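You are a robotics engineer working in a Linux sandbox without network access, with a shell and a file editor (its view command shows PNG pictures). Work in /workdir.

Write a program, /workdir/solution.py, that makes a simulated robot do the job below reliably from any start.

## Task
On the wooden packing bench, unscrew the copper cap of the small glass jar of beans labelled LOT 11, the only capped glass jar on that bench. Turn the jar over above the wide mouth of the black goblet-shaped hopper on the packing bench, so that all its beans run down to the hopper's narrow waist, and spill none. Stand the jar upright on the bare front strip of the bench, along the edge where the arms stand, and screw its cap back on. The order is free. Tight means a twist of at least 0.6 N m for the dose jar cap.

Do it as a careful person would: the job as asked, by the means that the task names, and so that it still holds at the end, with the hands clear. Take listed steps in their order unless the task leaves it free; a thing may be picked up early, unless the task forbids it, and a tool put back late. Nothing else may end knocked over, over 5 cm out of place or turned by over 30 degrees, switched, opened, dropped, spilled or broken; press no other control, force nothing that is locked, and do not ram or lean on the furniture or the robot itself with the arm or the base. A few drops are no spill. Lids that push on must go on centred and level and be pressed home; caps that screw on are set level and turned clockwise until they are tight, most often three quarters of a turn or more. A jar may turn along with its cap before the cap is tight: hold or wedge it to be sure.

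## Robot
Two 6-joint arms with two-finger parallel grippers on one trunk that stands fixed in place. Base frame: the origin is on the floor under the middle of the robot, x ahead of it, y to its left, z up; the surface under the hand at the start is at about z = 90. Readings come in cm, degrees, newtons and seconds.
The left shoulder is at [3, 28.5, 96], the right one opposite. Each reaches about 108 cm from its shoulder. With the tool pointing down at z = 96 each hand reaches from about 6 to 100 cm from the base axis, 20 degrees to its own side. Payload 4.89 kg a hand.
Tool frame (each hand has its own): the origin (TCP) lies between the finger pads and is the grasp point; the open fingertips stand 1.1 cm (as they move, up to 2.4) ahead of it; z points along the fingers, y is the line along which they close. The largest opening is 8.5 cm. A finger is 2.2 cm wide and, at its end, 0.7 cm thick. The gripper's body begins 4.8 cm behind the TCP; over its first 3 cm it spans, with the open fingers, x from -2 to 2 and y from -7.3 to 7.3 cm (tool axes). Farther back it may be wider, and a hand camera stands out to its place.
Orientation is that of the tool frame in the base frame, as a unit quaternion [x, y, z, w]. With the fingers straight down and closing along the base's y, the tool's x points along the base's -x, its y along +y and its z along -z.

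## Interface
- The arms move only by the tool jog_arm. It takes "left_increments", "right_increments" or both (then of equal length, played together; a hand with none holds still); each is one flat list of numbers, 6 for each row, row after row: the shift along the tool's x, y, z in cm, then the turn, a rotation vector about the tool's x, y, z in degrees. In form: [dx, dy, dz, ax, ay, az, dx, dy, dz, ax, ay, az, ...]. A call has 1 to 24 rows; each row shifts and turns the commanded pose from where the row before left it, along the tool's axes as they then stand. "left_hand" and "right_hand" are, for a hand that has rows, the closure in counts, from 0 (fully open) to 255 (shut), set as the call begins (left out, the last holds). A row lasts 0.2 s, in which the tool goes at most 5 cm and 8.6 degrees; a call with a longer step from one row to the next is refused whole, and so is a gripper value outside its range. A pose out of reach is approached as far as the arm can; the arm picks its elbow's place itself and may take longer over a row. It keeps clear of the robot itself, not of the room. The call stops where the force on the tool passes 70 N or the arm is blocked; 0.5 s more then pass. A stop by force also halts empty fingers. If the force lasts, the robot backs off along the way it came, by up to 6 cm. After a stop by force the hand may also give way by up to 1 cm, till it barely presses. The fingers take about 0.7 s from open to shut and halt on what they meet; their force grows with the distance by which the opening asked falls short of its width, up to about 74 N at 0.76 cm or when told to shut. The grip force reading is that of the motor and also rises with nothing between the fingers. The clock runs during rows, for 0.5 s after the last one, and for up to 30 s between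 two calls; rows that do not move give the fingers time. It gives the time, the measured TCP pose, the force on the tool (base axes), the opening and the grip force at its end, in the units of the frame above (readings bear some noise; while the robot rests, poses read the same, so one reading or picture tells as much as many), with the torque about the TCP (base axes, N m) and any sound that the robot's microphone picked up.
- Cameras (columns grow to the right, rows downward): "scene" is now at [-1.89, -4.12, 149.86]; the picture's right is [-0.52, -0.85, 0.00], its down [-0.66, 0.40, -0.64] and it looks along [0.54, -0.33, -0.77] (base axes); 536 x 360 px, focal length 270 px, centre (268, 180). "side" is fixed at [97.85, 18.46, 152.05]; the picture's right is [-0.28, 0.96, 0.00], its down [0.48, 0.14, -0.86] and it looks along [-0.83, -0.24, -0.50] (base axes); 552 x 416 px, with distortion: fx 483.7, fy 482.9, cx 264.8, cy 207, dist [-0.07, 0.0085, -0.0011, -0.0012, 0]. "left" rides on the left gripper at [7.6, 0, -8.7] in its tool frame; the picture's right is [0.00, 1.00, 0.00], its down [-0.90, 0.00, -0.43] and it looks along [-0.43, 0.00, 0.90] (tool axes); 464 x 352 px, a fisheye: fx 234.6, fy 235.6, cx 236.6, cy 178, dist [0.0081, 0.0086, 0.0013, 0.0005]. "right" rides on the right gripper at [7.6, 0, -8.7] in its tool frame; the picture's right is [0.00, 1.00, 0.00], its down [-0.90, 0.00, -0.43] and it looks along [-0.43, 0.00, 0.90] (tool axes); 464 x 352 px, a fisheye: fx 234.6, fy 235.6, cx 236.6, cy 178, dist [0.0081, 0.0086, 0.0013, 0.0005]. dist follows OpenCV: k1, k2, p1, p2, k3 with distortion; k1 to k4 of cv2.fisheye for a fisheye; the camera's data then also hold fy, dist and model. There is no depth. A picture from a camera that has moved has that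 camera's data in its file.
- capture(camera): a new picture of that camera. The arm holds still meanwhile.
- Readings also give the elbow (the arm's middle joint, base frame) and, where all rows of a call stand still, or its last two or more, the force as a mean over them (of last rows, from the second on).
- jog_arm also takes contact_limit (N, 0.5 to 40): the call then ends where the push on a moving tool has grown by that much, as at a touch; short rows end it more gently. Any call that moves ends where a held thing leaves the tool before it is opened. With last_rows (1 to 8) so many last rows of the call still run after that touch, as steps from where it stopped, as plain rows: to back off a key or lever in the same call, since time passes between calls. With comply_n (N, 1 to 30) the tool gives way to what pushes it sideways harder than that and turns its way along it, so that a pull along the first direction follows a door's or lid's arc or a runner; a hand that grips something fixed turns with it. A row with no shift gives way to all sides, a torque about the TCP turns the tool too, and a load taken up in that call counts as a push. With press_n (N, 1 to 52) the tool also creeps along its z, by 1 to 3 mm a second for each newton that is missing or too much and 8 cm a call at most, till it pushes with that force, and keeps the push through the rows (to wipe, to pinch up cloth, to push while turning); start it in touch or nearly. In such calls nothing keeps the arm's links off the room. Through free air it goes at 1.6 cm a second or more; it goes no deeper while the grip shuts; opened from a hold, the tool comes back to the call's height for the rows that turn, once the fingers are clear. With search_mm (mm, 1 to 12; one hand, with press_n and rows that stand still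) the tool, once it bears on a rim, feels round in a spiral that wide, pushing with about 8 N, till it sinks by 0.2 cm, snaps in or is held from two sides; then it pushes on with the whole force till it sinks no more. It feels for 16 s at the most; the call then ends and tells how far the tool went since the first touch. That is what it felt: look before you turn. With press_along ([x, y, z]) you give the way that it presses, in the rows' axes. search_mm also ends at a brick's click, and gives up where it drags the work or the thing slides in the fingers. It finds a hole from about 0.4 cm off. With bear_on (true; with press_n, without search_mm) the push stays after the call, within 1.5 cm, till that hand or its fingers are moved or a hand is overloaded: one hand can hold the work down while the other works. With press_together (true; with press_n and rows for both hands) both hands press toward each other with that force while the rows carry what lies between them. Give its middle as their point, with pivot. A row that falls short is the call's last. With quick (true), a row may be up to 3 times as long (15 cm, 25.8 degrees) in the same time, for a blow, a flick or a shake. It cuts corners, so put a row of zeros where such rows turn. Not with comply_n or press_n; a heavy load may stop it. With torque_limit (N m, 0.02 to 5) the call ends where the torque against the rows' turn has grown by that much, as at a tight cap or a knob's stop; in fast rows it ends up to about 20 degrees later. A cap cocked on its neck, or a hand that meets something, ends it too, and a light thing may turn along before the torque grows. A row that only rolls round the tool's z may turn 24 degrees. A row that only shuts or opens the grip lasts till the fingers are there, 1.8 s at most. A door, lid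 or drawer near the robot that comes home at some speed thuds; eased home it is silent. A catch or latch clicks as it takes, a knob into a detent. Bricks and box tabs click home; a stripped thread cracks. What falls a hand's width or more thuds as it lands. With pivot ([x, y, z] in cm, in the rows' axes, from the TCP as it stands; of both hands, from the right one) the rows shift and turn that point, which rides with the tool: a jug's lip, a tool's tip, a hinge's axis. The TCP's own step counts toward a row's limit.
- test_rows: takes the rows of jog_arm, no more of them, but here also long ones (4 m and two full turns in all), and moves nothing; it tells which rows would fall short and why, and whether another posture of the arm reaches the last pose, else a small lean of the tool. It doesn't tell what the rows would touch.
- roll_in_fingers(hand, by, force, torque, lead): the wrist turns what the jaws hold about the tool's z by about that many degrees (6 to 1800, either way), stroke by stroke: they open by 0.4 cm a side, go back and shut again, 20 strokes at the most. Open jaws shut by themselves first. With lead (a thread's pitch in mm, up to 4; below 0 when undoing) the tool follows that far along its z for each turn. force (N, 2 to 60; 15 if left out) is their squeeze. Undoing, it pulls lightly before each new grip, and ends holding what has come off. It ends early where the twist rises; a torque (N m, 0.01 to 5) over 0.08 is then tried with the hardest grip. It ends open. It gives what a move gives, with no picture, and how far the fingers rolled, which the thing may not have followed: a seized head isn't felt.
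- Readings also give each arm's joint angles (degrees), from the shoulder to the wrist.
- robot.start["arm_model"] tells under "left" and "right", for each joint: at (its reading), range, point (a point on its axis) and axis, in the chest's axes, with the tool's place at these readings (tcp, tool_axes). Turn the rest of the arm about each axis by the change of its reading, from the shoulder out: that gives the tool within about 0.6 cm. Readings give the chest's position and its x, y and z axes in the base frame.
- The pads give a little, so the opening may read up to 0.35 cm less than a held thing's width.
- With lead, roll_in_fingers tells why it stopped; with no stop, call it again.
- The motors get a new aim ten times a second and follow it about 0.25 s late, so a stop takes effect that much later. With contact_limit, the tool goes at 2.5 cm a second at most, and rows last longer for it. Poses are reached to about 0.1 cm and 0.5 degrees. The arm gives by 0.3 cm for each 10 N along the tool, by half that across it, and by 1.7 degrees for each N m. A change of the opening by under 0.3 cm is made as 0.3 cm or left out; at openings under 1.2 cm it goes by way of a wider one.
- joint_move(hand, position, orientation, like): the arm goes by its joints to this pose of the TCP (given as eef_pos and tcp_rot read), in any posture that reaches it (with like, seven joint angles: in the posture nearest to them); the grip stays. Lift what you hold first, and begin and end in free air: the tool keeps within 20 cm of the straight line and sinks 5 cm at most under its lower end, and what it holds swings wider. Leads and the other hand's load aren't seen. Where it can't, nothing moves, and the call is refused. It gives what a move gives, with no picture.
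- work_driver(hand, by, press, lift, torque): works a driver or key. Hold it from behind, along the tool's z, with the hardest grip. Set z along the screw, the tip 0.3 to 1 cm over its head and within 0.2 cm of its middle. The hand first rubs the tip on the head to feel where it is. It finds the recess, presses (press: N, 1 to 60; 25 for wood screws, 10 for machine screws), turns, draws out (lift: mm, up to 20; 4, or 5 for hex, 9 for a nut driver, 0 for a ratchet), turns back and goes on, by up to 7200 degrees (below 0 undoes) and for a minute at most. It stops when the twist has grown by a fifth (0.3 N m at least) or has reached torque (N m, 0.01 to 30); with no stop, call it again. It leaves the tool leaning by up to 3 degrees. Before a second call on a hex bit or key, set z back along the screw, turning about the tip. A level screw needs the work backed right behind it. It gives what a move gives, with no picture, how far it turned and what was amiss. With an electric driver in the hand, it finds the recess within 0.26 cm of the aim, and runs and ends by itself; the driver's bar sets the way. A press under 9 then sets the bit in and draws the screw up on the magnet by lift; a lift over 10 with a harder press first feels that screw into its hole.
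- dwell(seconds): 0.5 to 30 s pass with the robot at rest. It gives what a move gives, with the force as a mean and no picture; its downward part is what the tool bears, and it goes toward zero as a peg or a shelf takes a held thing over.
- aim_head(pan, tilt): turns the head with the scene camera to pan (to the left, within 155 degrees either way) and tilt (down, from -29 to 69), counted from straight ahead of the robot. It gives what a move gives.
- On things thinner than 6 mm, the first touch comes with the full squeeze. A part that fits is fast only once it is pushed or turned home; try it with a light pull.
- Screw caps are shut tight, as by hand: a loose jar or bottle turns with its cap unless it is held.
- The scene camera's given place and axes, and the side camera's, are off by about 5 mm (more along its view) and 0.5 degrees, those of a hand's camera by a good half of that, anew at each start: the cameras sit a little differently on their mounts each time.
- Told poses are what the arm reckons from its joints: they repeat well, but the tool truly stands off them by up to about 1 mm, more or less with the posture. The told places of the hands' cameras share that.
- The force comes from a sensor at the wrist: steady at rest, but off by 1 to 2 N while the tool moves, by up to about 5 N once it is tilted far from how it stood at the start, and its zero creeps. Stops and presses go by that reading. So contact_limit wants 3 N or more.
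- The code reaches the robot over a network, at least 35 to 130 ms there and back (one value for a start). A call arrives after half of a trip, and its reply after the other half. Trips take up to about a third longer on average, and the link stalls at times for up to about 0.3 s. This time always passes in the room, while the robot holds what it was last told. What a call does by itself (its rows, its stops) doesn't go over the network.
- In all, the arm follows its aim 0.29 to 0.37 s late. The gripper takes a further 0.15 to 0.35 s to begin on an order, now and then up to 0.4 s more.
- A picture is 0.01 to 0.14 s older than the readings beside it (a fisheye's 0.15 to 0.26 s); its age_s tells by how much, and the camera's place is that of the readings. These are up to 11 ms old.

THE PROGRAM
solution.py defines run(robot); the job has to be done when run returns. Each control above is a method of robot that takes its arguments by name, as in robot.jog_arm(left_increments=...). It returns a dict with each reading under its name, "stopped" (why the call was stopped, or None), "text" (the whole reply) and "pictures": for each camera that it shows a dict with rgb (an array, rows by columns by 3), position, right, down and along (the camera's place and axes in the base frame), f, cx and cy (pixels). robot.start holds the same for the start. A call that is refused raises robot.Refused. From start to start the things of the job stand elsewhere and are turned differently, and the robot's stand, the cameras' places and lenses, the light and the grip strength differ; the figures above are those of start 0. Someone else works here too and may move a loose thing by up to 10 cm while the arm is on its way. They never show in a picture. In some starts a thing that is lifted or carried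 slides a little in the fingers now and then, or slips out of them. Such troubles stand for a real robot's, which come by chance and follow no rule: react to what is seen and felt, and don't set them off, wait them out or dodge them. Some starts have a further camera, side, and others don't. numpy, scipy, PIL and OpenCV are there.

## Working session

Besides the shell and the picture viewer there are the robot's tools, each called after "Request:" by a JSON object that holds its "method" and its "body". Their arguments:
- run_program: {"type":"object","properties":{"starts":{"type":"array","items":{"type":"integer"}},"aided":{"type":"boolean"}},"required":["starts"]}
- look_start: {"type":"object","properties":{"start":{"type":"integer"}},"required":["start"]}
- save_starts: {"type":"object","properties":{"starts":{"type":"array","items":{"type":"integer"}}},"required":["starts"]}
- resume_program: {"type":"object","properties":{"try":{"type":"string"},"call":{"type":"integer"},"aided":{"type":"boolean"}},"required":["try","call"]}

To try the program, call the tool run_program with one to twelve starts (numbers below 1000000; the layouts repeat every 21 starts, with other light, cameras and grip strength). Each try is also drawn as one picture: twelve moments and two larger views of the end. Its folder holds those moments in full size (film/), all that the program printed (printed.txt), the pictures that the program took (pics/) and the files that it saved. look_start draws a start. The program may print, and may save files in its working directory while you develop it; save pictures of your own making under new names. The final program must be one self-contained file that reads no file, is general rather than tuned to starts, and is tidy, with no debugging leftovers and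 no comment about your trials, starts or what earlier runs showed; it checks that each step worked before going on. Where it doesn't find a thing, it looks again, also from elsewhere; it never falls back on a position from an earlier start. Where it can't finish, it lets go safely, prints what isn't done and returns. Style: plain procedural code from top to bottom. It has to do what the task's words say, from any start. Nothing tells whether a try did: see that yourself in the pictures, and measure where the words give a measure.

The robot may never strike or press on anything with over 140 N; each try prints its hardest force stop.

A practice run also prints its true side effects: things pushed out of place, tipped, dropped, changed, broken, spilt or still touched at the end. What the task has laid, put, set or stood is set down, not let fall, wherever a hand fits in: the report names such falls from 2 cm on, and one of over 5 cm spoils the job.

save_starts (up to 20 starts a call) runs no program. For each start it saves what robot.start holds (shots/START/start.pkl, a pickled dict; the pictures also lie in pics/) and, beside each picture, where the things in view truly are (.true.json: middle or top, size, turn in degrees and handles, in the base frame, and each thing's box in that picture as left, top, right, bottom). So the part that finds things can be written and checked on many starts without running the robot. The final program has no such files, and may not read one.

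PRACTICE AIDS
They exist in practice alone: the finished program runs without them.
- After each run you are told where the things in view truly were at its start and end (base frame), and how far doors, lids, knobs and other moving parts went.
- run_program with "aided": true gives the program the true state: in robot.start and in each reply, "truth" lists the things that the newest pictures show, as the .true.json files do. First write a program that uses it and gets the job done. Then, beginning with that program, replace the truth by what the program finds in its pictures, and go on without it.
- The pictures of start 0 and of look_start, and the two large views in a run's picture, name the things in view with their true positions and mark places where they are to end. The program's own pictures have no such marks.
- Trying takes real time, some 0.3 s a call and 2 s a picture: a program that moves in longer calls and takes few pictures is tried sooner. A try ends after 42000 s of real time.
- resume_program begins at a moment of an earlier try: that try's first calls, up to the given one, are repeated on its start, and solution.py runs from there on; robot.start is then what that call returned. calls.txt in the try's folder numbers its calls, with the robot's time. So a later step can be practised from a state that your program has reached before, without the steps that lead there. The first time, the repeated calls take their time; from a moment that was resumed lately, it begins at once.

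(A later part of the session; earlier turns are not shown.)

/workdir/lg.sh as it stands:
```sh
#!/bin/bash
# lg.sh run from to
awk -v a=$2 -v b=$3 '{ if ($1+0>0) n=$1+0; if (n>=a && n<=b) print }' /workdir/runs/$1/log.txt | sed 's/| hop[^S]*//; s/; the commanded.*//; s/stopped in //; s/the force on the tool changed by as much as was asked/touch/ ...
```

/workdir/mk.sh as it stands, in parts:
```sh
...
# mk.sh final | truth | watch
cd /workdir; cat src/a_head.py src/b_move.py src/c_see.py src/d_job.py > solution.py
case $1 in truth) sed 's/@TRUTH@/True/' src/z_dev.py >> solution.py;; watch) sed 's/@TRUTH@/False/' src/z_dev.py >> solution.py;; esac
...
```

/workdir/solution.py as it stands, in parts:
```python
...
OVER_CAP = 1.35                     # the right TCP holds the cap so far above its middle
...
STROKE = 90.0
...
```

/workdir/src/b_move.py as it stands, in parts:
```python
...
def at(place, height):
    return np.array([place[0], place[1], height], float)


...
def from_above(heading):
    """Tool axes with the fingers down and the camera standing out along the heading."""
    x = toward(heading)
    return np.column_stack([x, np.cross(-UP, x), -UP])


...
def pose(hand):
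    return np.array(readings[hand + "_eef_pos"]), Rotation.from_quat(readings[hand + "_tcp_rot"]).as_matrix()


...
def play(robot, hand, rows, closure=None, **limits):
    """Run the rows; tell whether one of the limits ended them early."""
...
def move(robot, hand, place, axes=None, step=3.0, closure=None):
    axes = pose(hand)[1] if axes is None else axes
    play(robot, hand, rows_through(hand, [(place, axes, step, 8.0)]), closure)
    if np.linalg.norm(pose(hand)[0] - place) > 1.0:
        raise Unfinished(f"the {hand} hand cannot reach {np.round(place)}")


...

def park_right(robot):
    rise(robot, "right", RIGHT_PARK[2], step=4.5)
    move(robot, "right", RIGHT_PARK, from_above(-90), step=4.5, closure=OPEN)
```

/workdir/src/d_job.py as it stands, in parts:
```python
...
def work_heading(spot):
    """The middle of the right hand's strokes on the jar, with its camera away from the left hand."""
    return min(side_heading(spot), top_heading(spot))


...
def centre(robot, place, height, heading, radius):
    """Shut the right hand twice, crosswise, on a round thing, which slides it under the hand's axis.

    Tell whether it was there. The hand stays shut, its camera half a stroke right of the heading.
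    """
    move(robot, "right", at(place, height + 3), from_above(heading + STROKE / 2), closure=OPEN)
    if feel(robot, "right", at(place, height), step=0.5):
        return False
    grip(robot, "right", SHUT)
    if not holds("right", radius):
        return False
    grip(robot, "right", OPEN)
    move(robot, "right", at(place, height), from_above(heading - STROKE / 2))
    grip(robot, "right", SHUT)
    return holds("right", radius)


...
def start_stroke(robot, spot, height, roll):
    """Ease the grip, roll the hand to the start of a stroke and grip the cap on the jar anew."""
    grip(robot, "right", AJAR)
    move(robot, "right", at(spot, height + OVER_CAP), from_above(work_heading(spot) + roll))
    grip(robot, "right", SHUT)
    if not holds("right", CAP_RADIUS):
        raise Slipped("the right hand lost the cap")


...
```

```bash
cd /workdir && ./lg.sh 022_start110 60 200 c | grep -E "screw|seat|lower" | cut -c1-220; ./lg.sh 022_start106 60 200 c | grep -E "screw|seat|lower" | cut -c1-220 | head -60
```

```text
101 t210.2 move<rise<rise<seat_cap<seat_cap<close_jar r [ 51.61  18.36 101.04] F [-0.2, 0.0, -0.3] Tz 0.0  | cap [51.6, 18.4, 99.6] y68.0 t0 rel [-0.04 -0.01  1.44] w6.21 
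102 t213.6 move<seat_cap<seat_cap<close_jar r [ 40.69  18.37 101.09] F [-0.2, 0.4, -0.5] Tz 0.03  | cap [40.6, 18.4, 99.7] y166.0 t0 rel [-0.05 -0.08  1.39] w6.21 
PRINT FAULT offseat
103 t214.5 move<lower_cap<seat_cap<seat_cap<close_jar r [ 41.39  19.04 101.05] F [0.2, -0.3, -0.1] Tz 0.02  | cap [41.4, 19.0, 99.6] y166.0 t0 rel [-0.02  0.04  1.45] w6.21 
104 t216.8 feel<lower_cap<lower_cap<seat_cap<seat_cap<close_jar r [41.37 19.06 99.61] F [-0.5, -0.2, 0.5] Tz 0.03  | cap [41.3, 19.1, 98.2] y166.0 t0 rel [-0.03 -0.08  1.41] w6.21 STOP row 9 (right hand): touch
108 t223.5 feel<lower_cap<lower_cap<lay_cap<lay_cap<close_jar r [52.13 18.46 92.13] F [-0.1, 0.0, 0.8] Tz 0.02  | cap [52.1, 18.5, 90.7] y133.0 t0 rel [-0.02 -0.05  1.43] w6.21 STOP row 9 (right hand): touch
139 t285.3 move<rise<rise<seat_cap<seat_cap<close_jar r [ 51.65  18.6  101.02] F [-0.3, -0.3, -0.7] Tz 0.0  | cap [51.6, 18.6, 99.7] y132.0 t0 rel [-0.03  0.04  1.32] w6.24 
140 t288.6 move<seat_cap<seat_cap<close_jar r [ 40.57  18.41 101.01] F [0.2, -0.6, -0.1] Tz 0.02  | cap [40.5, 18.4, 99.6] y-131.0 t0 rel [-0.06 -0.04  1.41] w6.24 
141 t291.5 feel<lower_cap<lower_cap<seat_cap<seat_cap<close_jar r [40.64 18.41 98.8 ] F [-0.3, 0.9, -1.3] Tz -0.04  | cap [40.6, 18.4, 97.4] y-131.0 t0 rel [-0.04 -0.02  1.4 ] w6.24 STOP row 11 (right hand): touch
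142 t292.8 grip<start_stroke<screw_tight<screw_tight<close_jar r [40.62 18.42 98.81] F [-0.5, 0.0, 0.2] Tz 0.01  | cap [40.6, 18.4, 97.4] y-131.0 t0 rel [-0.03  0.    1.41] w7.51 
143 t293.8 move<start_stroke<screw_tight<screw_tight<close_jar r [40.62 18.42 98.81] F [-0.2, -0.5, 0.3] Tz 0.02  | cap [40.6, 18.4, 97.4] y-131.0 t0 rel [-0.03  0.    1.41] w7.51 
144 t296.2 grip<start_stroke<screw_tight<screw_tight<close_jar r [40.63 18.4  98.84] F [-0.2, -0.3, 0.1] Tz 0.01  | cap [40.6, 18.4, 97.4] y-131.0 t0 rel [-0.02 -0.02  1.44] w6.24 
145 t297.3 feel<lower_cap<lower_cap<screw_tight<screw_tight<close_jar r [40.63 18.41 98.83] F [0.2, -0.4, 1.1] Tz 0.0  | cap [40.6, 18.4, 97.4] y-131.0 t0 rel [-0.03 -0.01  1.43] w6.24 STOP row 3 (right hand): touch
146 t301.1 twist<screw_tight<screw_tight<close_jar r [40.62 18.4  98.72] F [-0.8, -0.5, 3.3] Tz 0.09  | cap [40.6, 18.4, 97.3] y139.0 t0 rel [-0.01  0.01  1.42] w6.24 
147 t302.4 grip<start_stroke<screw_tight<screw_tight<close_jar r [40.61 18.39 98.63] F [0.0, -0.6, 0.5] Tz 0.02  | cap [40.6, 18.4, 97.3] y139.0 t0 rel [-0.02 -0.    1.33] w7.51 
148 t305.6 move<start_stroke<screw_tight<screw_tight<close_jar r [40.64 18.42 98.82] F [-0.2, -0.6, -0.5] Tz 0.01  | cap [40.6, 18.4, 97.3] y139.0 t0 rel [-0.04 -0.02  1.52] w7.51 
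149 t308.0 grip<start_stroke<screw_tight<screw_tight<close_jar r [40.64 18.42 98.85] F [-0.3, -0.4, -0.1] Tz 0.01  | cap [40.6, 18.4, 97.3] y139.0 t0 rel [-0.04 -0.02  1.55] w6.15 
150 t311.8 twist<screw_tight<screw_tight<close_jar r [40.63 18.4  98.72] F [0.0, -1.0, 2.8] Tz 0.08  | cap [40.6, 18.4, 97.2] y50.0 t0 rel [-0.01  0.02  1.52] w6.15 
151 t313.1 grip<start_stroke<screw_tight<screw_tight<close_jar r [40.62 18.38 98.62] F [0.0, -0.4, 0.1] Tz 0.03  | cap [40.6, 18.4, 97.2] y50.0 t0 rel [-0.02 -0.    1.42] w7.51 
152 t316.3 move<start_stroke<screw_tight<screw_tight<close_jar r [40.62 18.39 98.62] F [0.0, -0.3, -0.1] Tz 0.01  | cap [40.6, 18.4, 97.2] y50.0 t0 rel [-0.01 -0.02  1.42] w7.51 
153 t318.5 grip<start_stroke<screw_tight<screw_tight<close_jar r [40.62 18.38 98.64] F [-0.2, -0.8, 0.1] Tz 0.01  | cap [40.6, 18.4, 97.2] y50.0 t0 rel [-0.   -0.03  1.44] w6.24 
154 t321.8 twist<screw_tight<screw_tight<close_jar r [40.65 18.36 98.57] F [-0.1, 0.5, 0.2] Tz -0.51  | cap [40.6, 18.4, 97.1] y-22.0 t0 rel [-0.06 -0.01  1.47] w6.24 STOP row 14 (right hand): the torque grew by the amou
155 t322.9 twist<screw_tight<screw_tight<close_jar r [40.59 18.36 98.57] F [-0.3, -1.2, -0.3] Tz 0.51  | cap [40.6, 18.4, 97.1] y-23.0 t0 rel [-0.01 -0.04  1.47] w6.24 
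156 t324.1 twist<screw_tight<screw_tight<close_jar r [40.58 18.34 98.57] F [-0.3, -1.5, 0.2] Tz 0.67  | cap [40.6, 18.3, 97.1] y-27.0 t0 rel [0.04 0.01 1.47] w6.24 
157 t325.2 twist<screw_tight<screw_tight<close_jar r [40.59 18.37 98.57] F [-0.6, -2.1, 0.2] Tz 0.8  | cap [40.6, 18.4, 97.1] y-31.0 t0 rel [-0.01 -0.04  1.47] w6.24 
158 t326.4 twist<screw_tight<screw_tight<close_jar r [40.59 18.35 98.56] F [-1.2, -3.3, 0.1] Tz 0.99  | cap [40.6, 18.3, 97.1] y-34.0 t0 rel [0.04 0.02 1.46] w6.24 
159 t327.5 twist<screw_tight<screw_tight<close_jar r [40.59 18.34 98.56] F [-1.9, -4.3, 0.0] Tz 1.14  | cap [40.6, 18.3, 97.1] y-38.0 t0 rel [0.03 0.01 1.46] w6.24 
73 t144.2 grip<start_stroke<screw_tight<screw_tight<open_jar r [34.88  8.   98.45] F [-0.1, 0.0, 0.4] Tz 0.01  | cap [34.8, 8.0, 97.4] y85.0 t0 rel [-0.03  0.08  1.05] w7.52 
74 t147.4 move<start_stroke<screw_tight<screw_tight<open_jar r [34.86  8.   98.74] F [0.1, 0.0, 0.1] Tz 0.0  | cap [34.8, 8.0, 97.4] y85.0 t0 rel [-0.06 -0.03  1.34] w7.52 
75 t149.6 grip<start_stroke<screw_tight<screw_tight<open_jar r [34.86  7.97 98.77] F [0.4, -0.2, 0.6] Tz 0.0  | cap [34.8, 8.0, 97.4] y85.0 t0 rel [-0.04 -0.06  1.37] w6.24 
76 t150.8 feel<lower_cap<lower_cap<screw_tight<screw_tight<open_jar r [34.87  7.97 98.77] F [0.7, 0.1, 1.0] Tz 0.01  | cap [34.8, 8.0, 97.4] y85.0 t0 rel [-0.05 -0.06  1.37] w6.24 STOP row 3 (right hand): touch
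77 t154.6 twist<screw_tight<screw_tight<open_jar r [34.88  7.96 98.66] F [-1.3, -2.8, 3.0] Tz 0.07  | cap [34.8, 8.0, 97.3] y-5.0 t0 rel [-0.07  0.05  1.36] w6.24 
78 t156.4 grip<start_stroke<screw_tight<screw_tight<open_jar r [34.87  7.95 98.66] F [0.1, 0.0, 0.2] Tz 0.01  | cap [34.8, 8.0, 97.3] y-5.0 t0 rel [-0.08  0.04  1.36] w7.48 
79 t159.6 move<start_stroke<screw_tight<screw_tight<open_jar r [34.87  8.   98.74] F [0.2, -0.2, 0.2] Tz 0.0  | cap [34.8, 8.0, 97.3] y-5.0 t0 rel [-0.07 -0.03  1.44] w7.48 
80 t161.9 grip<start_stroke<screw_tight<screw_tight<open_jar r [34.88  7.98 98.77] F [0.2, 0.0, 0.5] Tz 0.0  | cap [34.8, 8.0, 97.3] y-5.0 t0 rel [-0.07 -0.06  1.47] w6.16 
81 t165.6 twist<screw_tight<screw_tight<open_jar r [34.86  7.95 98.69] F [-1.0, -1.0, 4.2] Tz 0.06  | cap [34.8, 8.0, 97.2] y-95.0 t0 rel [-0.08  0.04  1.49] w6.16 
82 t167.0 grip<start_stroke<screw_tight<screw_tight<open_jar r [34.89  8.04 98.59] F [-0.1, 0.0, 0.4] Tz 0.0  | cap [34.8, 8.0, 97.2] y-95.0 t0 rel [-0.    0.1   1.39] w7.52 
83 t170.2 move<start_stroke<screw_tight<screw_tight<open_jar r [34.89  8.05 98.67] F [0.2, -0.2, 0.4] Tz -0.01  | cap [34.8, 8.0, 97.2] y-95.0 t0 rel [-0.11  0.01  1.47] w7.52 
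84 t172.7 grip<start_stroke<screw_tight<screw_tight<open_jar r [34.91  8.01 98.69] F [0.2, -0.8, 0.8] Tz -0.01  | cap [34.8, 8.0, 97.2] y-95.0 t0 rel [-0.11 -0.03  1.49] w6.24 
85 t176.0 twist<screw_tight<screw_tight<open_jar r [34.91  7.93 98.61] F [0.5, 0.1, 0.2] Tz -0.49  | cap [34.8, 8.0, 97.1] y-165.0 t0 rel [-0.13  0.03  1.51] w6.24 STOP row 14 (right hand): the torque grew by the amount 
86 t177.2 twist<screw_tight<screw_tight<open_jar r [34.87  7.92 98.61] F [-0.3, -1.1, 0.3] Tz 0.49  | cap [34.8, 8.0, 97.1] y-167.0 t0 rel [-0.11 -0.    1.51] w6.24 
87 t178.3 twist<screw_tight<screw_tight<open_jar r [34.86  7.91 98.61] F [-0.3, -0.7, -0.1] Tz 0.64  | cap [34.8, 8.0, 97.1] y-171.0 t0 rel [-0.12 -0.01  1.51] w6.24 
88 t179.5 twist<screw_tight<screw_tight<open_jar r [34.86  7.93 98.61] F [-0.9, -3.0, 0.8] Tz 0.83  | cap [34.8, 8.0, 97.1] y-175.0 t0 rel [-0.1   0.    1.51] w6.24 
89 t180.7 twist<screw_tight<screw_tight<open_jar r [34.84  7.91 98.61] F [-0.6, -1.7, -0.2] Tz 0.97  | cap [34.8, 8.0, 97.1] y-178.0 t0 rel [-0.11 -0.02  1.51] w6.24 
90 t182.0 twist<screw_tight<screw_tight<open_jar r [34.85  7.9  98.61] F [-1.8, -3.2, 0.6] Tz 1.13  | cap [34.8, 8.0, 97.1] y178.0 t0 rel [-0.12 -0.    1.51] w6.24 
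91 t183.4 grip<start_stroke<unscrew<open_jar r [34.91  7.93 98.63] F [0.2, -0.3, 0.1] Tz 0.01  | cap [34.8, 8.0, 97.1] y180.0 t0 rel [-0.12  0.06  1.53] w7.48 
92 t184.4 move<start_stroke<unscrew<open_jar r [34.94  8.01 98.42] F [0.2, -0.3, 0.1] Tz 0.02  | cap [34.8, 8.0, 97.1] y180.0 t0 rel [-0.04  0.13  1.32] w7.48 
93 t186.6 grip<start_stroke<unscrew<open_jar r [34.86  8.03 98.46] F [-0.4, -0.4, 0.5] Tz 0.01  | cap [34.8, 8.0, 97.1] y180.0 t0 rel [0.   0.06 1.36] w6.24 
94 t190.0 twist<unscrew<open_jar r [34.81  7.98 98.58] F [0.2, -1.2, 0.3] Tz -0.07  | cap [34.8, 8.1, 97.2] y-90.0 t0 rel [ 0.04 -0.11  1.38] w6.24 
95 t191.4 grip<start_stroke<unscrew<open_jar r [34.87  8.07 98.54] F [0.2, -0.2, 0.0] Tz 0.0  | cap [34.8, 8.0, 97.2] y-90.0 t0 rel [-0.09  0.04  1.34] w7.48 
96 t194.6 move<start_stroke<unscrew<open_jar r [34.92  7.95 98.57] F [-0.4, 0.2, 0.1] Tz 0.01  | cap [34.8, 8.0, 97.2] y-90.0 t0 rel [-0.09  0.09  1.37] w7.48 
97 t196.8 grip<start_stroke<unscrew<open_jar r [34.89  7.93 98.6 ] F [-0.3, -0.6, 0.3] Tz -0.01  | cap [34.8, 8.0, 97.2] y-90.0 t0 rel [-0.1   0.06  1.4 ] w6.20 
98 t199.4 twist<unscrew<open_jar r [34.87  7.99 98.69] F [0.7, 0.7, 0.0] Tz -0.07  | cap [34.8, 8.0, 97.3] y0.0 t0 rel [-0.06 -0.03  1.39] w6.20 
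99 t200.8 grip<start_stroke<unscrew<open_jar r [34.86  7.89 98.72] F [0.3, 0.0, 0.0] Tz 0.0  | cap [34.8, 8.0, 97.3] y0.0 t0 rel [-0.02 -0.12  1.42] w7.52 
100 t204.0 move<start_stroke<unscrew<open_jar r [34.93  8.06 98.53] F [0.2, -0.3, 0.2] Tz 0.0  | cap [34.8, 8.0, 97.3] y0.0 t0 rel [0.   0.14 1.23] w7.52 
101 t206.4 grip<start_stroke<unscrew<open_jar r [34.87  8.03 98.57] F [-0.4, -0.9, 0.4] Tz -0.01  | cap [34.8, 8.0, 97.3] y0.0 t0 rel [-0.    0.07  1.27] w6.24 
102 t209.0 twist<unscrew<open_jar r [34.84  8.04 98.68] F [-1.5, -2.8, 1.4] Tz 0.02  | cap [34.8, 8.1, 97.4] y90.0 t0 rel [-0.02 -0.07  1.28] w6.24 
103 t210.4 grip<start_stroke<unscrew<open_jar r [34.85  8.06 98.68] F [0.2, -0.4, 0.5] Tz 0.01  | cap [34.8, 8.1, 97.4] y90.0 t0 rel [-0.03 -0.06  1.28] w7.48 
104 t213.6 move<start_stroke<unscrew<open_jar r [34.89  7.99 98.77] F [0.2, -0.5, 0.3] Tz 0.01  | cap [34.8, 8.1, 97.4] y90.0 t0 rel [-0.14  0.04  1.37] w7.48 
105 t215.8 grip<start_stroke<unscrew<open_jar r [34.88  7.99 98.81] F [0.1, -0.6, 0.3] Tz 0.01  | cap [34.8, 8.0, 97.4] y89.0 t0 rel [-0.04  0.07  1.41] w6.16 
106 t218.4 twist<unscrew<open_jar r [34.87  7.99 98.81] F [0.3, 0.0, -0.1] Tz 0.0  | cap [34.8, 8.1, 97.4] y179.0 t0 rel [-0.03 -0.13  1.41] w6.16 
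107 t220.4 feel<unscrew<open_jar r [ 34.86   7.99 100.63] F [0.4, 0.3, -0.2] Tz 0.0  | cap [34.8, 8.1, 99.2] y179.0 t0 rel [-0.02 -0.13  1.43] w6.16 
110 t226.0 feel<lower_cap<lower_cap<lay_cap<lay_cap<open_jar r [46.45  8.01 92.08] F [0.4, 0.3, 0.8] Tz 0.02  | cap [46.4, 8.1, 90.7] y161.0 t0 rel [-0.04 -0.09  1.38] w6.16 STOP row 9 (right hand): touch
159 t331.9 move<rise<rise<seat_cap<seat_cap<close_jar r [ 46.66   8.03 101.06] F [0.4, -0.4, -0.5] Tz 0.0  | cap [46.6, 8.1, 99.6] y161.0 t0 rel [-0.09  0.02  1.46] w6.24 
160 t334.9 move<seat_cap<seat_cap<close_jar r [ 34.82   8.   100.95] F [0.5, -0.2, 0.0] Tz 0.01  | cap [34.7, 8.0, 99.5] y-115.0 t0 rel [-0.11 -0.04  1.45] w6.24 
161 t337.7 feel<lower_cap<lower_cap<seat_cap<seat_cap<close_jar r [34.87  7.94 98.89] F [0.5, -0.3, -3.1] Tz 0.0  | cap [34.8, 8.0, 97.5] y-115.0 t0 rel [-0.04 -0.09  1.39] w6.24 STOP row 11 (right hand): touch
162 t339.0 grip<start_stroke<screw_tight<screw_tight<close_jar r [34.86  7.97 99.02] F [0.1, -0.4, 0.3] Tz 0.0  | cap [34.8, 8.0, 97.4] y-115.0 t0 rel [-0.05 -0.06  1.62] w7.48 
163 t340.0 move<start_stroke<screw_tight<screw_tight<close_jar r [34.9   8.05 98.84] F [-0.3, -0.4, 0.4] Tz 0.0  | cap [34.8, 8.0, 97.4] y-115.0 t0 rel [-0.11  0.01  1.44] w7.48 
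164 t342.5 grip<start_stroke<screw_tight<screw_tight<close_jar r [34.9   8.02 98.88] F [0.0, -0.6, 0.6] Tz 0.0  | cap [34.8, 8.0, 97.4] y-115.0 t0 rel [-0.09 -0.02  1.48] w6.24 
165 t343.7 feel<lower_cap<lower_cap<screw_tight<screw_tight<close_jar r [34.91  8.   98.88] F [0.1, -0.1, 0.8] Tz -0.01  | cap [34.8, 8.0, 97.4] y-115.0 t0 rel [-0.1  -0.04  1.48] w6.24 STOP row 3 (right hand): touch
166 t347.5 twist<screw_tight<screw_tight<close_jar r [34.89  7.95 98.78] F [-1.0, -4.6, 3.2] Tz 0.08  | cap [34.8, 8.1, 97.3] y156.0 t0 rel [-0.17  0.02  1.48] w6.24 
167 t349.7 grip<start_stroke<screw_tight<screw_tight<close_jar r [34.9   7.91 98.79] F [0.2, -0.3, 0.2] Tz 0.01  | cap [34.8, 8.0, 97.3] y156.0 t0 rel [-0.12  0.05  1.49] w7.48 
168 t352.9 move<start_stroke<screw_tight<screw_tight<close_jar r [34.86  8.11 98.71] F [0.0, 0.1, -0.1] Tz 0.01  | cap [34.8, 8.0, 97.3] y156.0 t0 rel [-0.1   0.08  1.41] w7.48 
169 t355.3 grip<start_stroke<screw_tight<screw_tight<close_jar r [34.89  8.07 98.78] F [0.2, -1.9, 0.1] Tz 0.03  | cap [34.8, 8.1, 97.3] y156.0 t0 rel [-0.07 -0.07  1.48] w6.16 
170 t359.1 twist<screw_tight<screw_tight<close_jar r [34.84  8.02 98.66] F [1.4, -6.0, 2.7] Tz 0.08  | cap [34.8, 8.1, 97.2] y66.0 t0 rel [-0.09  0.    1.46] w6.16 
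171 t361.1 grip<start_stroke<screw_tight<screw_tight<close_jar r [34.83  7.94 98.67] F [0.1, -0.4, 0.2] Tz 0.02  | cap [34.8, 8.0, 97.3] y66.0 t0 rel [-0.08  0.01  1.37] w7.56 
172 t364.3 move<start_stroke<screw_tight<screw_tight<close_jar r [34.91  8.2  98.6 ] F [0.1, -0.6, 0.1] Tz 0.01  | cap [34.8, 8.0, 97.2] y66.0 t0 rel [-0.17  0.16  1.4 ] w7.56 
173 t366.5 grip<start_stroke<screw_tight<screw_tight<close_jar r [34.96  8.07 98.66] F [1.2, -5.1, 3.3] Tz 0.01  | cap [34.7, 8.1, 97.2] y66.0 t0 rel [-0.22 -0.12  1.46] w6.24 
174 t370.4 twist<screw_tight<screw_tight<close_jar r [34.9   8.   98.57] F [0.2, -0.2, 0.9] Tz -0.52  | cap [34.8, 8.2, 97.2] y-21.0 t1 rel [-0.22  0.    1.37] w6.24 STOP row 15 (right hand): the torque grew by the amoun
175 t371.5 twist<screw_tight<screw_tight<close_jar r [34.87  7.98 98.57] F [-0.2, -2.0, 0.9] Tz 0.49  | cap [34.8, 8.2, 97.2] y-22.0 t1 rel [-0.23 -0.03  1.37] w6.24 
176 t372.7 twist<screw_tight<screw_tight<close_jar r [34.85  8.   98.58] F [-1.0, -3.4, 0.2] Tz 0.65  | cap [34.8, 8.2, 97.2] y-26.0 t1 rel [-0.2  -0.02  1.38] w6.24 
177 t373.9 twist<screw_tight<screw_tight<close_jar r [34.88  7.95 98.57] F [-2.0, -2.0, 0.4] Tz 0.8  | cap [34.8, 8.2, 97.2] y-30.0 t1 rel [-0.26  0.    1.37] w6.24 
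178 t375.3 grip<start_stroke<screw_tight<screw_tight<close_jar r [34.87  7.98 98.57] F [-0.1, 0.0, 0.1] Tz 0.0  | cap [34.8, 8.2, 97.2] y-29.0 t1 rel [-0.23  0.01  1.37] w7.48 
179 t378.7 move<start_stroke<screw_tight<screw_tight<close_jar r [34.86  7.99 98.57] F [0.4, -0.1, 0.3] Tz 0.0  | cap [34.8, 8.2, 97.2] y-29.0 t1 rel [ 0.03 -0.22  1.37] w7.48 
180 t380.9 grip<start_stroke<screw_tight<screw_tight<close_jar r [34.89  8.07 98.66] F [-2.3, 0.9, 2.8] Tz 0.0  | cap [34.9, 8.1, 97.1] y-29.0 t1 rel [ 0.02 -0.01  1.56] w6.20 
181 t381.9 twist<screw_tight<screw_tight<close_jar r [34.91  8.07 98.65] F [0.0, 1.4, 0.3] Tz -0.98  | cap [34.9, 8.1, 97.1] y-31.0 t1 rel [ 0.   -0.02  1.55] w6.20 STOP row 2 (right hand): the torque grew by the amount 
182 t383.1 twist<screw_tight<screw_tight<close_jar r [34.86  8.05 98.65] F [-0.8, -1.1, 0.4] Tz 0.11  | cap [34.8, 8.1, 97.1] y-33.0 t1 rel [-0.04 -0.05  1.55] w6.20 
```

```bash
cd /workdir && grep -h -o "STOP.*" runs/*/log.txt | sed 's/[0-9]\+/N/g' | sort | uniq -c | sort -rn | head; grep -rh "commanded" runs/00[3-7]*/printed.txt | head -5 | cut -c1-700
```

```text
    108 STOP stopped in row N (right hand): the force on the tool changed by as much as was asked; the commanded pose now l
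     96 STOP stopped in row N (left hand): the force on the tool changed by as much as was asked; the commanded pose now l
     69 STOP stopped in row N (left hand): the force on the tool changed by as much as was asked; the commanded pose now li
     55 STOP stopped in row N (right hand): the force on the tool changed by as much as was asked; the commanded pose now 
     44 STOP stopped in row N (left hand): the force on the tool changed by as much as was asked; the commanded pose now lies on the row's line, as far along as the tool got
     42 STOP stopped in row N (right hand): the torque grew by the amount asked; the commanded pose is now the measured on
     25 STOP stopped in row N (right hand): the force on the tool changed by as much as was asked; the commanded pose now lies on the row's line, as far along as the tool got
     22 STOP stopped in row N (right hand): the torque grew by the amount asked; the commanded pose is now the measured one
      5 STOP stopped in row N (left hand): the held thing left the tool; the commanded pose is now the measured one
      2 STOP stopped in row N (left hand): the force on the tool passed its limit at N N (the readings are from after the stop); the commanded pose is now the measured one
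STOP stopped in row 7 (left hand): the force on the tool changed by as much as was asked; the commanded pose now lies on the row's line, as far along as the tool got
STOP stopped in row 8 (left hand): the force on the tool changed by as much as was asked; the commanded pose now lies on the row's line, as far along as the tool got
STOP stopped in row 11 (left hand): the force on the tool changed by as much as was asked; the commanded pose now lies on the row's line, as far along as the tool got
STOP stopped in row 1 (left hand): the force on the tool passed its limit at 72 N (the readings are from after the stop); the commanded pose is now the measured one
STOP stopped in row 4 (right hand): the force on the tool changed by as much as was asked; the commanded pose now lies on the row's line, as far along as the tool got
```

```bash
cd /workdir && python3 - <<'EOF'
import re
p='src/b_move.py'; s=open(p).read()
s=s.replace('''def park_right(robot):''','''def roll_right(robot, heading, height):
    """Roll the right hand to the heading and shift it to the height, both along its own axis, which stays put."""
    place, axes = pose("right")
    turn = Rotation.from_matrix(axes.T @ from_above(heading)).as_rotvec(degrees=True)[2]
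    count = int(abs(turn) / 11) + 1
    play(robot, "right", [np.array([0, 0, place[2] - height, 0, 0, turn]) / count] * count)


def park_right(robot):''')
open(p,'w').write(s)
p='src/d_job.py'; s=open(p).read()
s=s.replace('''    move(robot, "right", at(place, height), from_above(heading - STROKE / 2))
''','''    roll_right(robot, heading - STROKE / 2, height)
''')
s=s.replace('''    move(robot, "right", at(spot, height + OVER_CAP), from_above(work_heading(spot) + roll))
''','''    roll_right(robot, work_heading(spot) + roll, height + OVER_CAP)
''')
open(p,'w').write(s)
EOF
./lg.sh 022_start106 180 200 c | cut -c1-220; ./mk.sh watch; cat src/z_faults.py >> solution.py; python3 -c "import solution"
```

```text
180 t380.9 grip<start_stroke<screw_tight<screw_tight<close_jar r [34.89  8.07 98.66] F [-2.3, 0.9, 2.8] Tz 0.0  | cap [34.9, 8.1, 97.1] y-29.0 t1 rel [ 0.02 -0.01  1.56] w6.20 
181 t381.9 twist<screw_tight<screw_tight<close_jar r [34.91  8.07 98.65] F [0.0, 1.4, 0.3] Tz -0.98  | cap [34.9, 8.1, 97.1] y-31.0 t1 rel [ 0.   -0.02  1.55] w6.20 STOP row 2 (right hand): the torque grew by the amount 
182 t383.1 twist<screw_tight<screw_tight<close_jar r [34.86  8.05 98.65] F [-0.8, -1.1, 0.4] Tz 0.11  | cap [34.8, 8.1, 97.1] y-33.0 t1 rel [-0.04 -0.05  1.55] w6.20 
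183 t384.3 twist<screw_tight<screw_tight<close_jar r [34.81  8.01 98.67] F [-0.7, -1.9, 0.4] Tz 1.0  | cap [34.8, 8.1, 97.1] y-35.0 t1 rel [ 0.02 -0.08  1.57] w6.20 
184 t385.7 grip<close_jar r [34.83  8.09 98.68] F [0.1, -0.4, 0.0] Tz 0.0  | cap [34.8, 8.1, 97.1] y-34.0 t1 rel [-0.02 -0.01  1.58] w8.53 
185 t386.6 grip<let_go r [34.83  8.09 98.68] F [-0.2, -0.2, 0.0] Tz 0.0  | cap [34.8, 8.1, 97.1] y-34.0 t1 rel [-0.02 -0.01  1.58] w8.53 
186 t388.6 move<rise<rise<park_right<let_go r [ 34.88   7.98 122.03] F [-0.1, -0.3, -0.2] Tz -0.01  | cap [34.8, 8.1, 97.1] y-34.0 t1 w8.53 
187 t392.2 move<park_right<let_go r [ 36.   -51.99 121.95] F [0.3, -0.2, 0.3] Tz 0.01  | cap [34.8, 8.1, 97.1] y-34.0 t1 w8.53 
188 t393.8 grip<let_go l [34.77  8.1  93.45] F [-0.9, 0.1, -2.4] Tz 0.02  | cap [34.8, 8.1, 97.1] y-34.0 t0 w8.53 
189 t395.2 move<let_go l [28.72 10.75 95.57] F [-0.7, -0.1, -2.3] Tz 0.04  | cap [34.8, 8.1, 97.1] y-34.0 t0 w8.53 
190 t397.4 move<rise<rise<let_go l [ 28.62  10.76 114.01] F [-0.4, 0.6, -2.4] Tz -0.07  | cap [34.8, 8.1, 97.1] y-34.0 t0 w8.53 
  SEE 13 run find_capped_jar [34.96  8.38 97.1 ] err [0.16 0.28] score 0.70
PRINT Done.
```

Request:
{"method": "run_program", "body": {"starts": [116,106,117,118], "aided": true}}

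```text
start 116: the program ran to its end; ended at 193 s after 102 calls; force stops 0; side effects: none; picture: runs/023_start116/film.png
truly, at the start (base frame, cm): single dose jar middle [48.0, 5.0, 93.7], turned 90.0 degrees; spare hopper middle [39.0, -13.1, 97.5], turned 100.0 degrees; bench edge top [42.5, 0.0, 90.0], turned -90.0 degrees; dose jar cap middle [48.0, 5.0, 97.1], turned 90.0 degrees; decaf stamp middle [60.0, -30.0, 93.5], turned -90.0 degrees; index card middle [63.0, -14.0, 90.1], turned -87.0 degrees; passed stamp middle [60.0, -37.5, 93.5], turned -90.0 degrees
truly, at the end (base frame, cm): single dose jar middle [60.8, 25.2, 93.7], turned -141.0 degrees; spare hopper middle [39.0, -13.1, 97.5], turned 100.0 degrees; bench edge top [42.5, 0.0, 90.0], turned -90.0 degrees; dose jar cap middle [59.4, 28.7, 98.8], turned 153.0 degrees; dosing cup middle [66.0, 10.0, 93.3], turned -90.0 degrees; probe thermometer middle [59.1, 29.4, 90.9], turned -105.0 degrees; roasted bean jar middle [76.0, 20.0, 95.0], turned -90.0 degrees; caddy tin middle [74.0, -2.0, 96.0], turned -90.0 degrees; cup of grounds middle [72.0, 33.0, 93.3], turned -90.0 degrees; passed stamp middle [60.0, -37.5, 93.5], turned -90.0 degrees; index card middle [63.0, -14.0, 90.1], turned -87.0 degrees; decaf stamp middle [60.0, -30.0, 93.5], turned -90.0 degrees
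truly, parts that move: kitchen scale tare button slides from 0 (shut) to 2 (open) mm: -0 at the start, -0 to -0 on the way, -0 at the end
Trying again: forced.
Stopped early: the jar could not be found and gripped.
Not done: unscrew the cap, empty the jar, stand the jar on the strip, screw the cap on.

start 106: the program ran to its end; ended at 377 s after 186 calls; force stops 0; side effects: none; picture: runs/023_start106/film.png
truly, at the start (base frame, cm): single dose jar middle [43.0, 10.0, 93.7], turned 90.0 degrees; spare hopper middle [43.0, -13.2, 97.5], turned -99.0 degrees; bench edge top [37.5, 5.0, 90.0], turned -90.0 degrees; dose jar cap middle [43.0, 10.0, 97.1], turned 90.0 degrees; dosing cup middle [61.0, 15.0, 93.3], turned -90.0 degrees; decaf stamp middle [55.0, -25.0, 93.5], turned -90.0 degrees; index card middle [58.0, -9.0, 90.1], turned -87.0 degrees; probe thermometer middle [54.9, 34.3, 90.9], turned -100.0 degrees; roasted bean jar middle [71.0, 25.0, 95.0], turned -90.0 degrees; caddy tin middle [69.0, 3.0, 96.0], turned -90.0 degrees; passed stamp middle [55.0, -32.5, 93.5], turned -90.0 degrees; cup of grounds middle [67.0, 38.0, 93.3], turned -90.0 degrees
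truly, at the end (base frame, cm): single dose jar middle [34.8, 8.0, 93.7], turned 85.0 degrees; spare hopper middle [43.0, -13.2, 97.5], turned -99.0 degrees; bench edge top [37.5, 5.0, 90.0], turned -90.0 degrees; dose jar cap middle [34.8, 8.0, 97.1], turned -17.0 degrees; dosing cup middle [61.0, 15.0, 93.3], turned -90.0 degrees; passed stamp middle [55.0, -32.5, 93.5], turned -90.0 degrees; sample pouch middle [62.0, -63.0, 90.6]; index card middle [58.0, -9.0, 90.1], turned -87.0 degrees; decaf stamp middle [55.0, -25.0, 93.5], turned -90.0 degrees; caddy tin middle [69.0, 3.0, 96.0], turned -90.0 degrees
Trying again: forced.
Done.

start 117: the program ran to its end; ended at 319 s after 156 calls; force stops 0; side effects: none; picture: runs/023_start117/film.png
truly, at the start (base frame, cm): single dose jar middle [43.0, 5.0, 93.7], turned 90.0 degrees; spare hopper middle [44.0, -15.4, 97.5], turned -147.0 degrees; bench edge top [37.5, 0.0, 90.0], turned -90.0 degrees; dose jar cap middle [43.0, 5.0, 97.1], turned 90.0 degrees; dosing cup middle [61.0, 10.0, 93.3], turned -90.0 degrees; probe thermometer middle [54.9, 29.3, 90.9], turned -100.0 degrees; roasted bean jar middle [71.0, 20.0, 95.0], turned -90.0 degrees; cup of grounds middle [67.0, 33.0, 93.3], turned -90.0 degrees
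truly, at the end (base frame, cm): single dose jar middle [35.0, 8.0, 93.7], turned 85.0 degrees; spare hopper middle [44.0, -15.4, 97.5], turned -147.0 degrees; bench edge top [37.5, 0.0, 90.0], turned -90.0 degrees; dose jar cap middle [35.0, 8.0, 97.1], turned -115.0 degrees; passed stamp middle [55.0, -37.5, 93.5], turned -90.0 degrees; dosing cup middle [61.0, 10.0, 93.3], turned -90.0 degrees; decaf stamp middle [55.0, -30.0, 93.5], turned -90.0 degrees; probe thermometer middle [54.9, 29.3, 90.9], turned -100.0 degrees; sample pouch middle [62.0, -68.0, 90.6]; ink pad middle [67.0, -42.0, 90.8], turned -90.0 degrees
Trying again: forced.
Done.

start 118: the program ran to its end; ended at 321 s after 167 calls; force stops 0; side effects: none; picture: runs/023_start118/film.png
truly, at the start (base frame, cm): single dose jar middle [53.0, 10.0, 93.7], turned 90.0 degrees; spare hopper middle [41.2, -22.1, 97.5], turned -56.0 degrees; bench edge top [47.5, 5.0, 90.0], turned -90.0 degrees; dose jar cap middle [53.0, 10.0, 97.1], turned 90.0 degrees
truly, at the end (base frame, cm): single dose jar middle [44.8, 8.0, 93.7], turned 86.0 degrees; spare hopper middle [41.2, -22.1, 97.5], turned -56.0 degrees; bench edge top [47.5, 5.0, 90.0], turned -90.0 degrees; dose jar cap middle [44.8, 8.0, 97.1], turned -118.0 degrees; dosing cup middle [71.0, 15.0, 93.3], turned -90.0 degrees; index card middle [68.0, -9.0, 90.1], turned -87.0 degrees; caddy tin middle [79.0, 3.0, 96.0], turned -90.0 degrees
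Trying again: forced.
Done.
```

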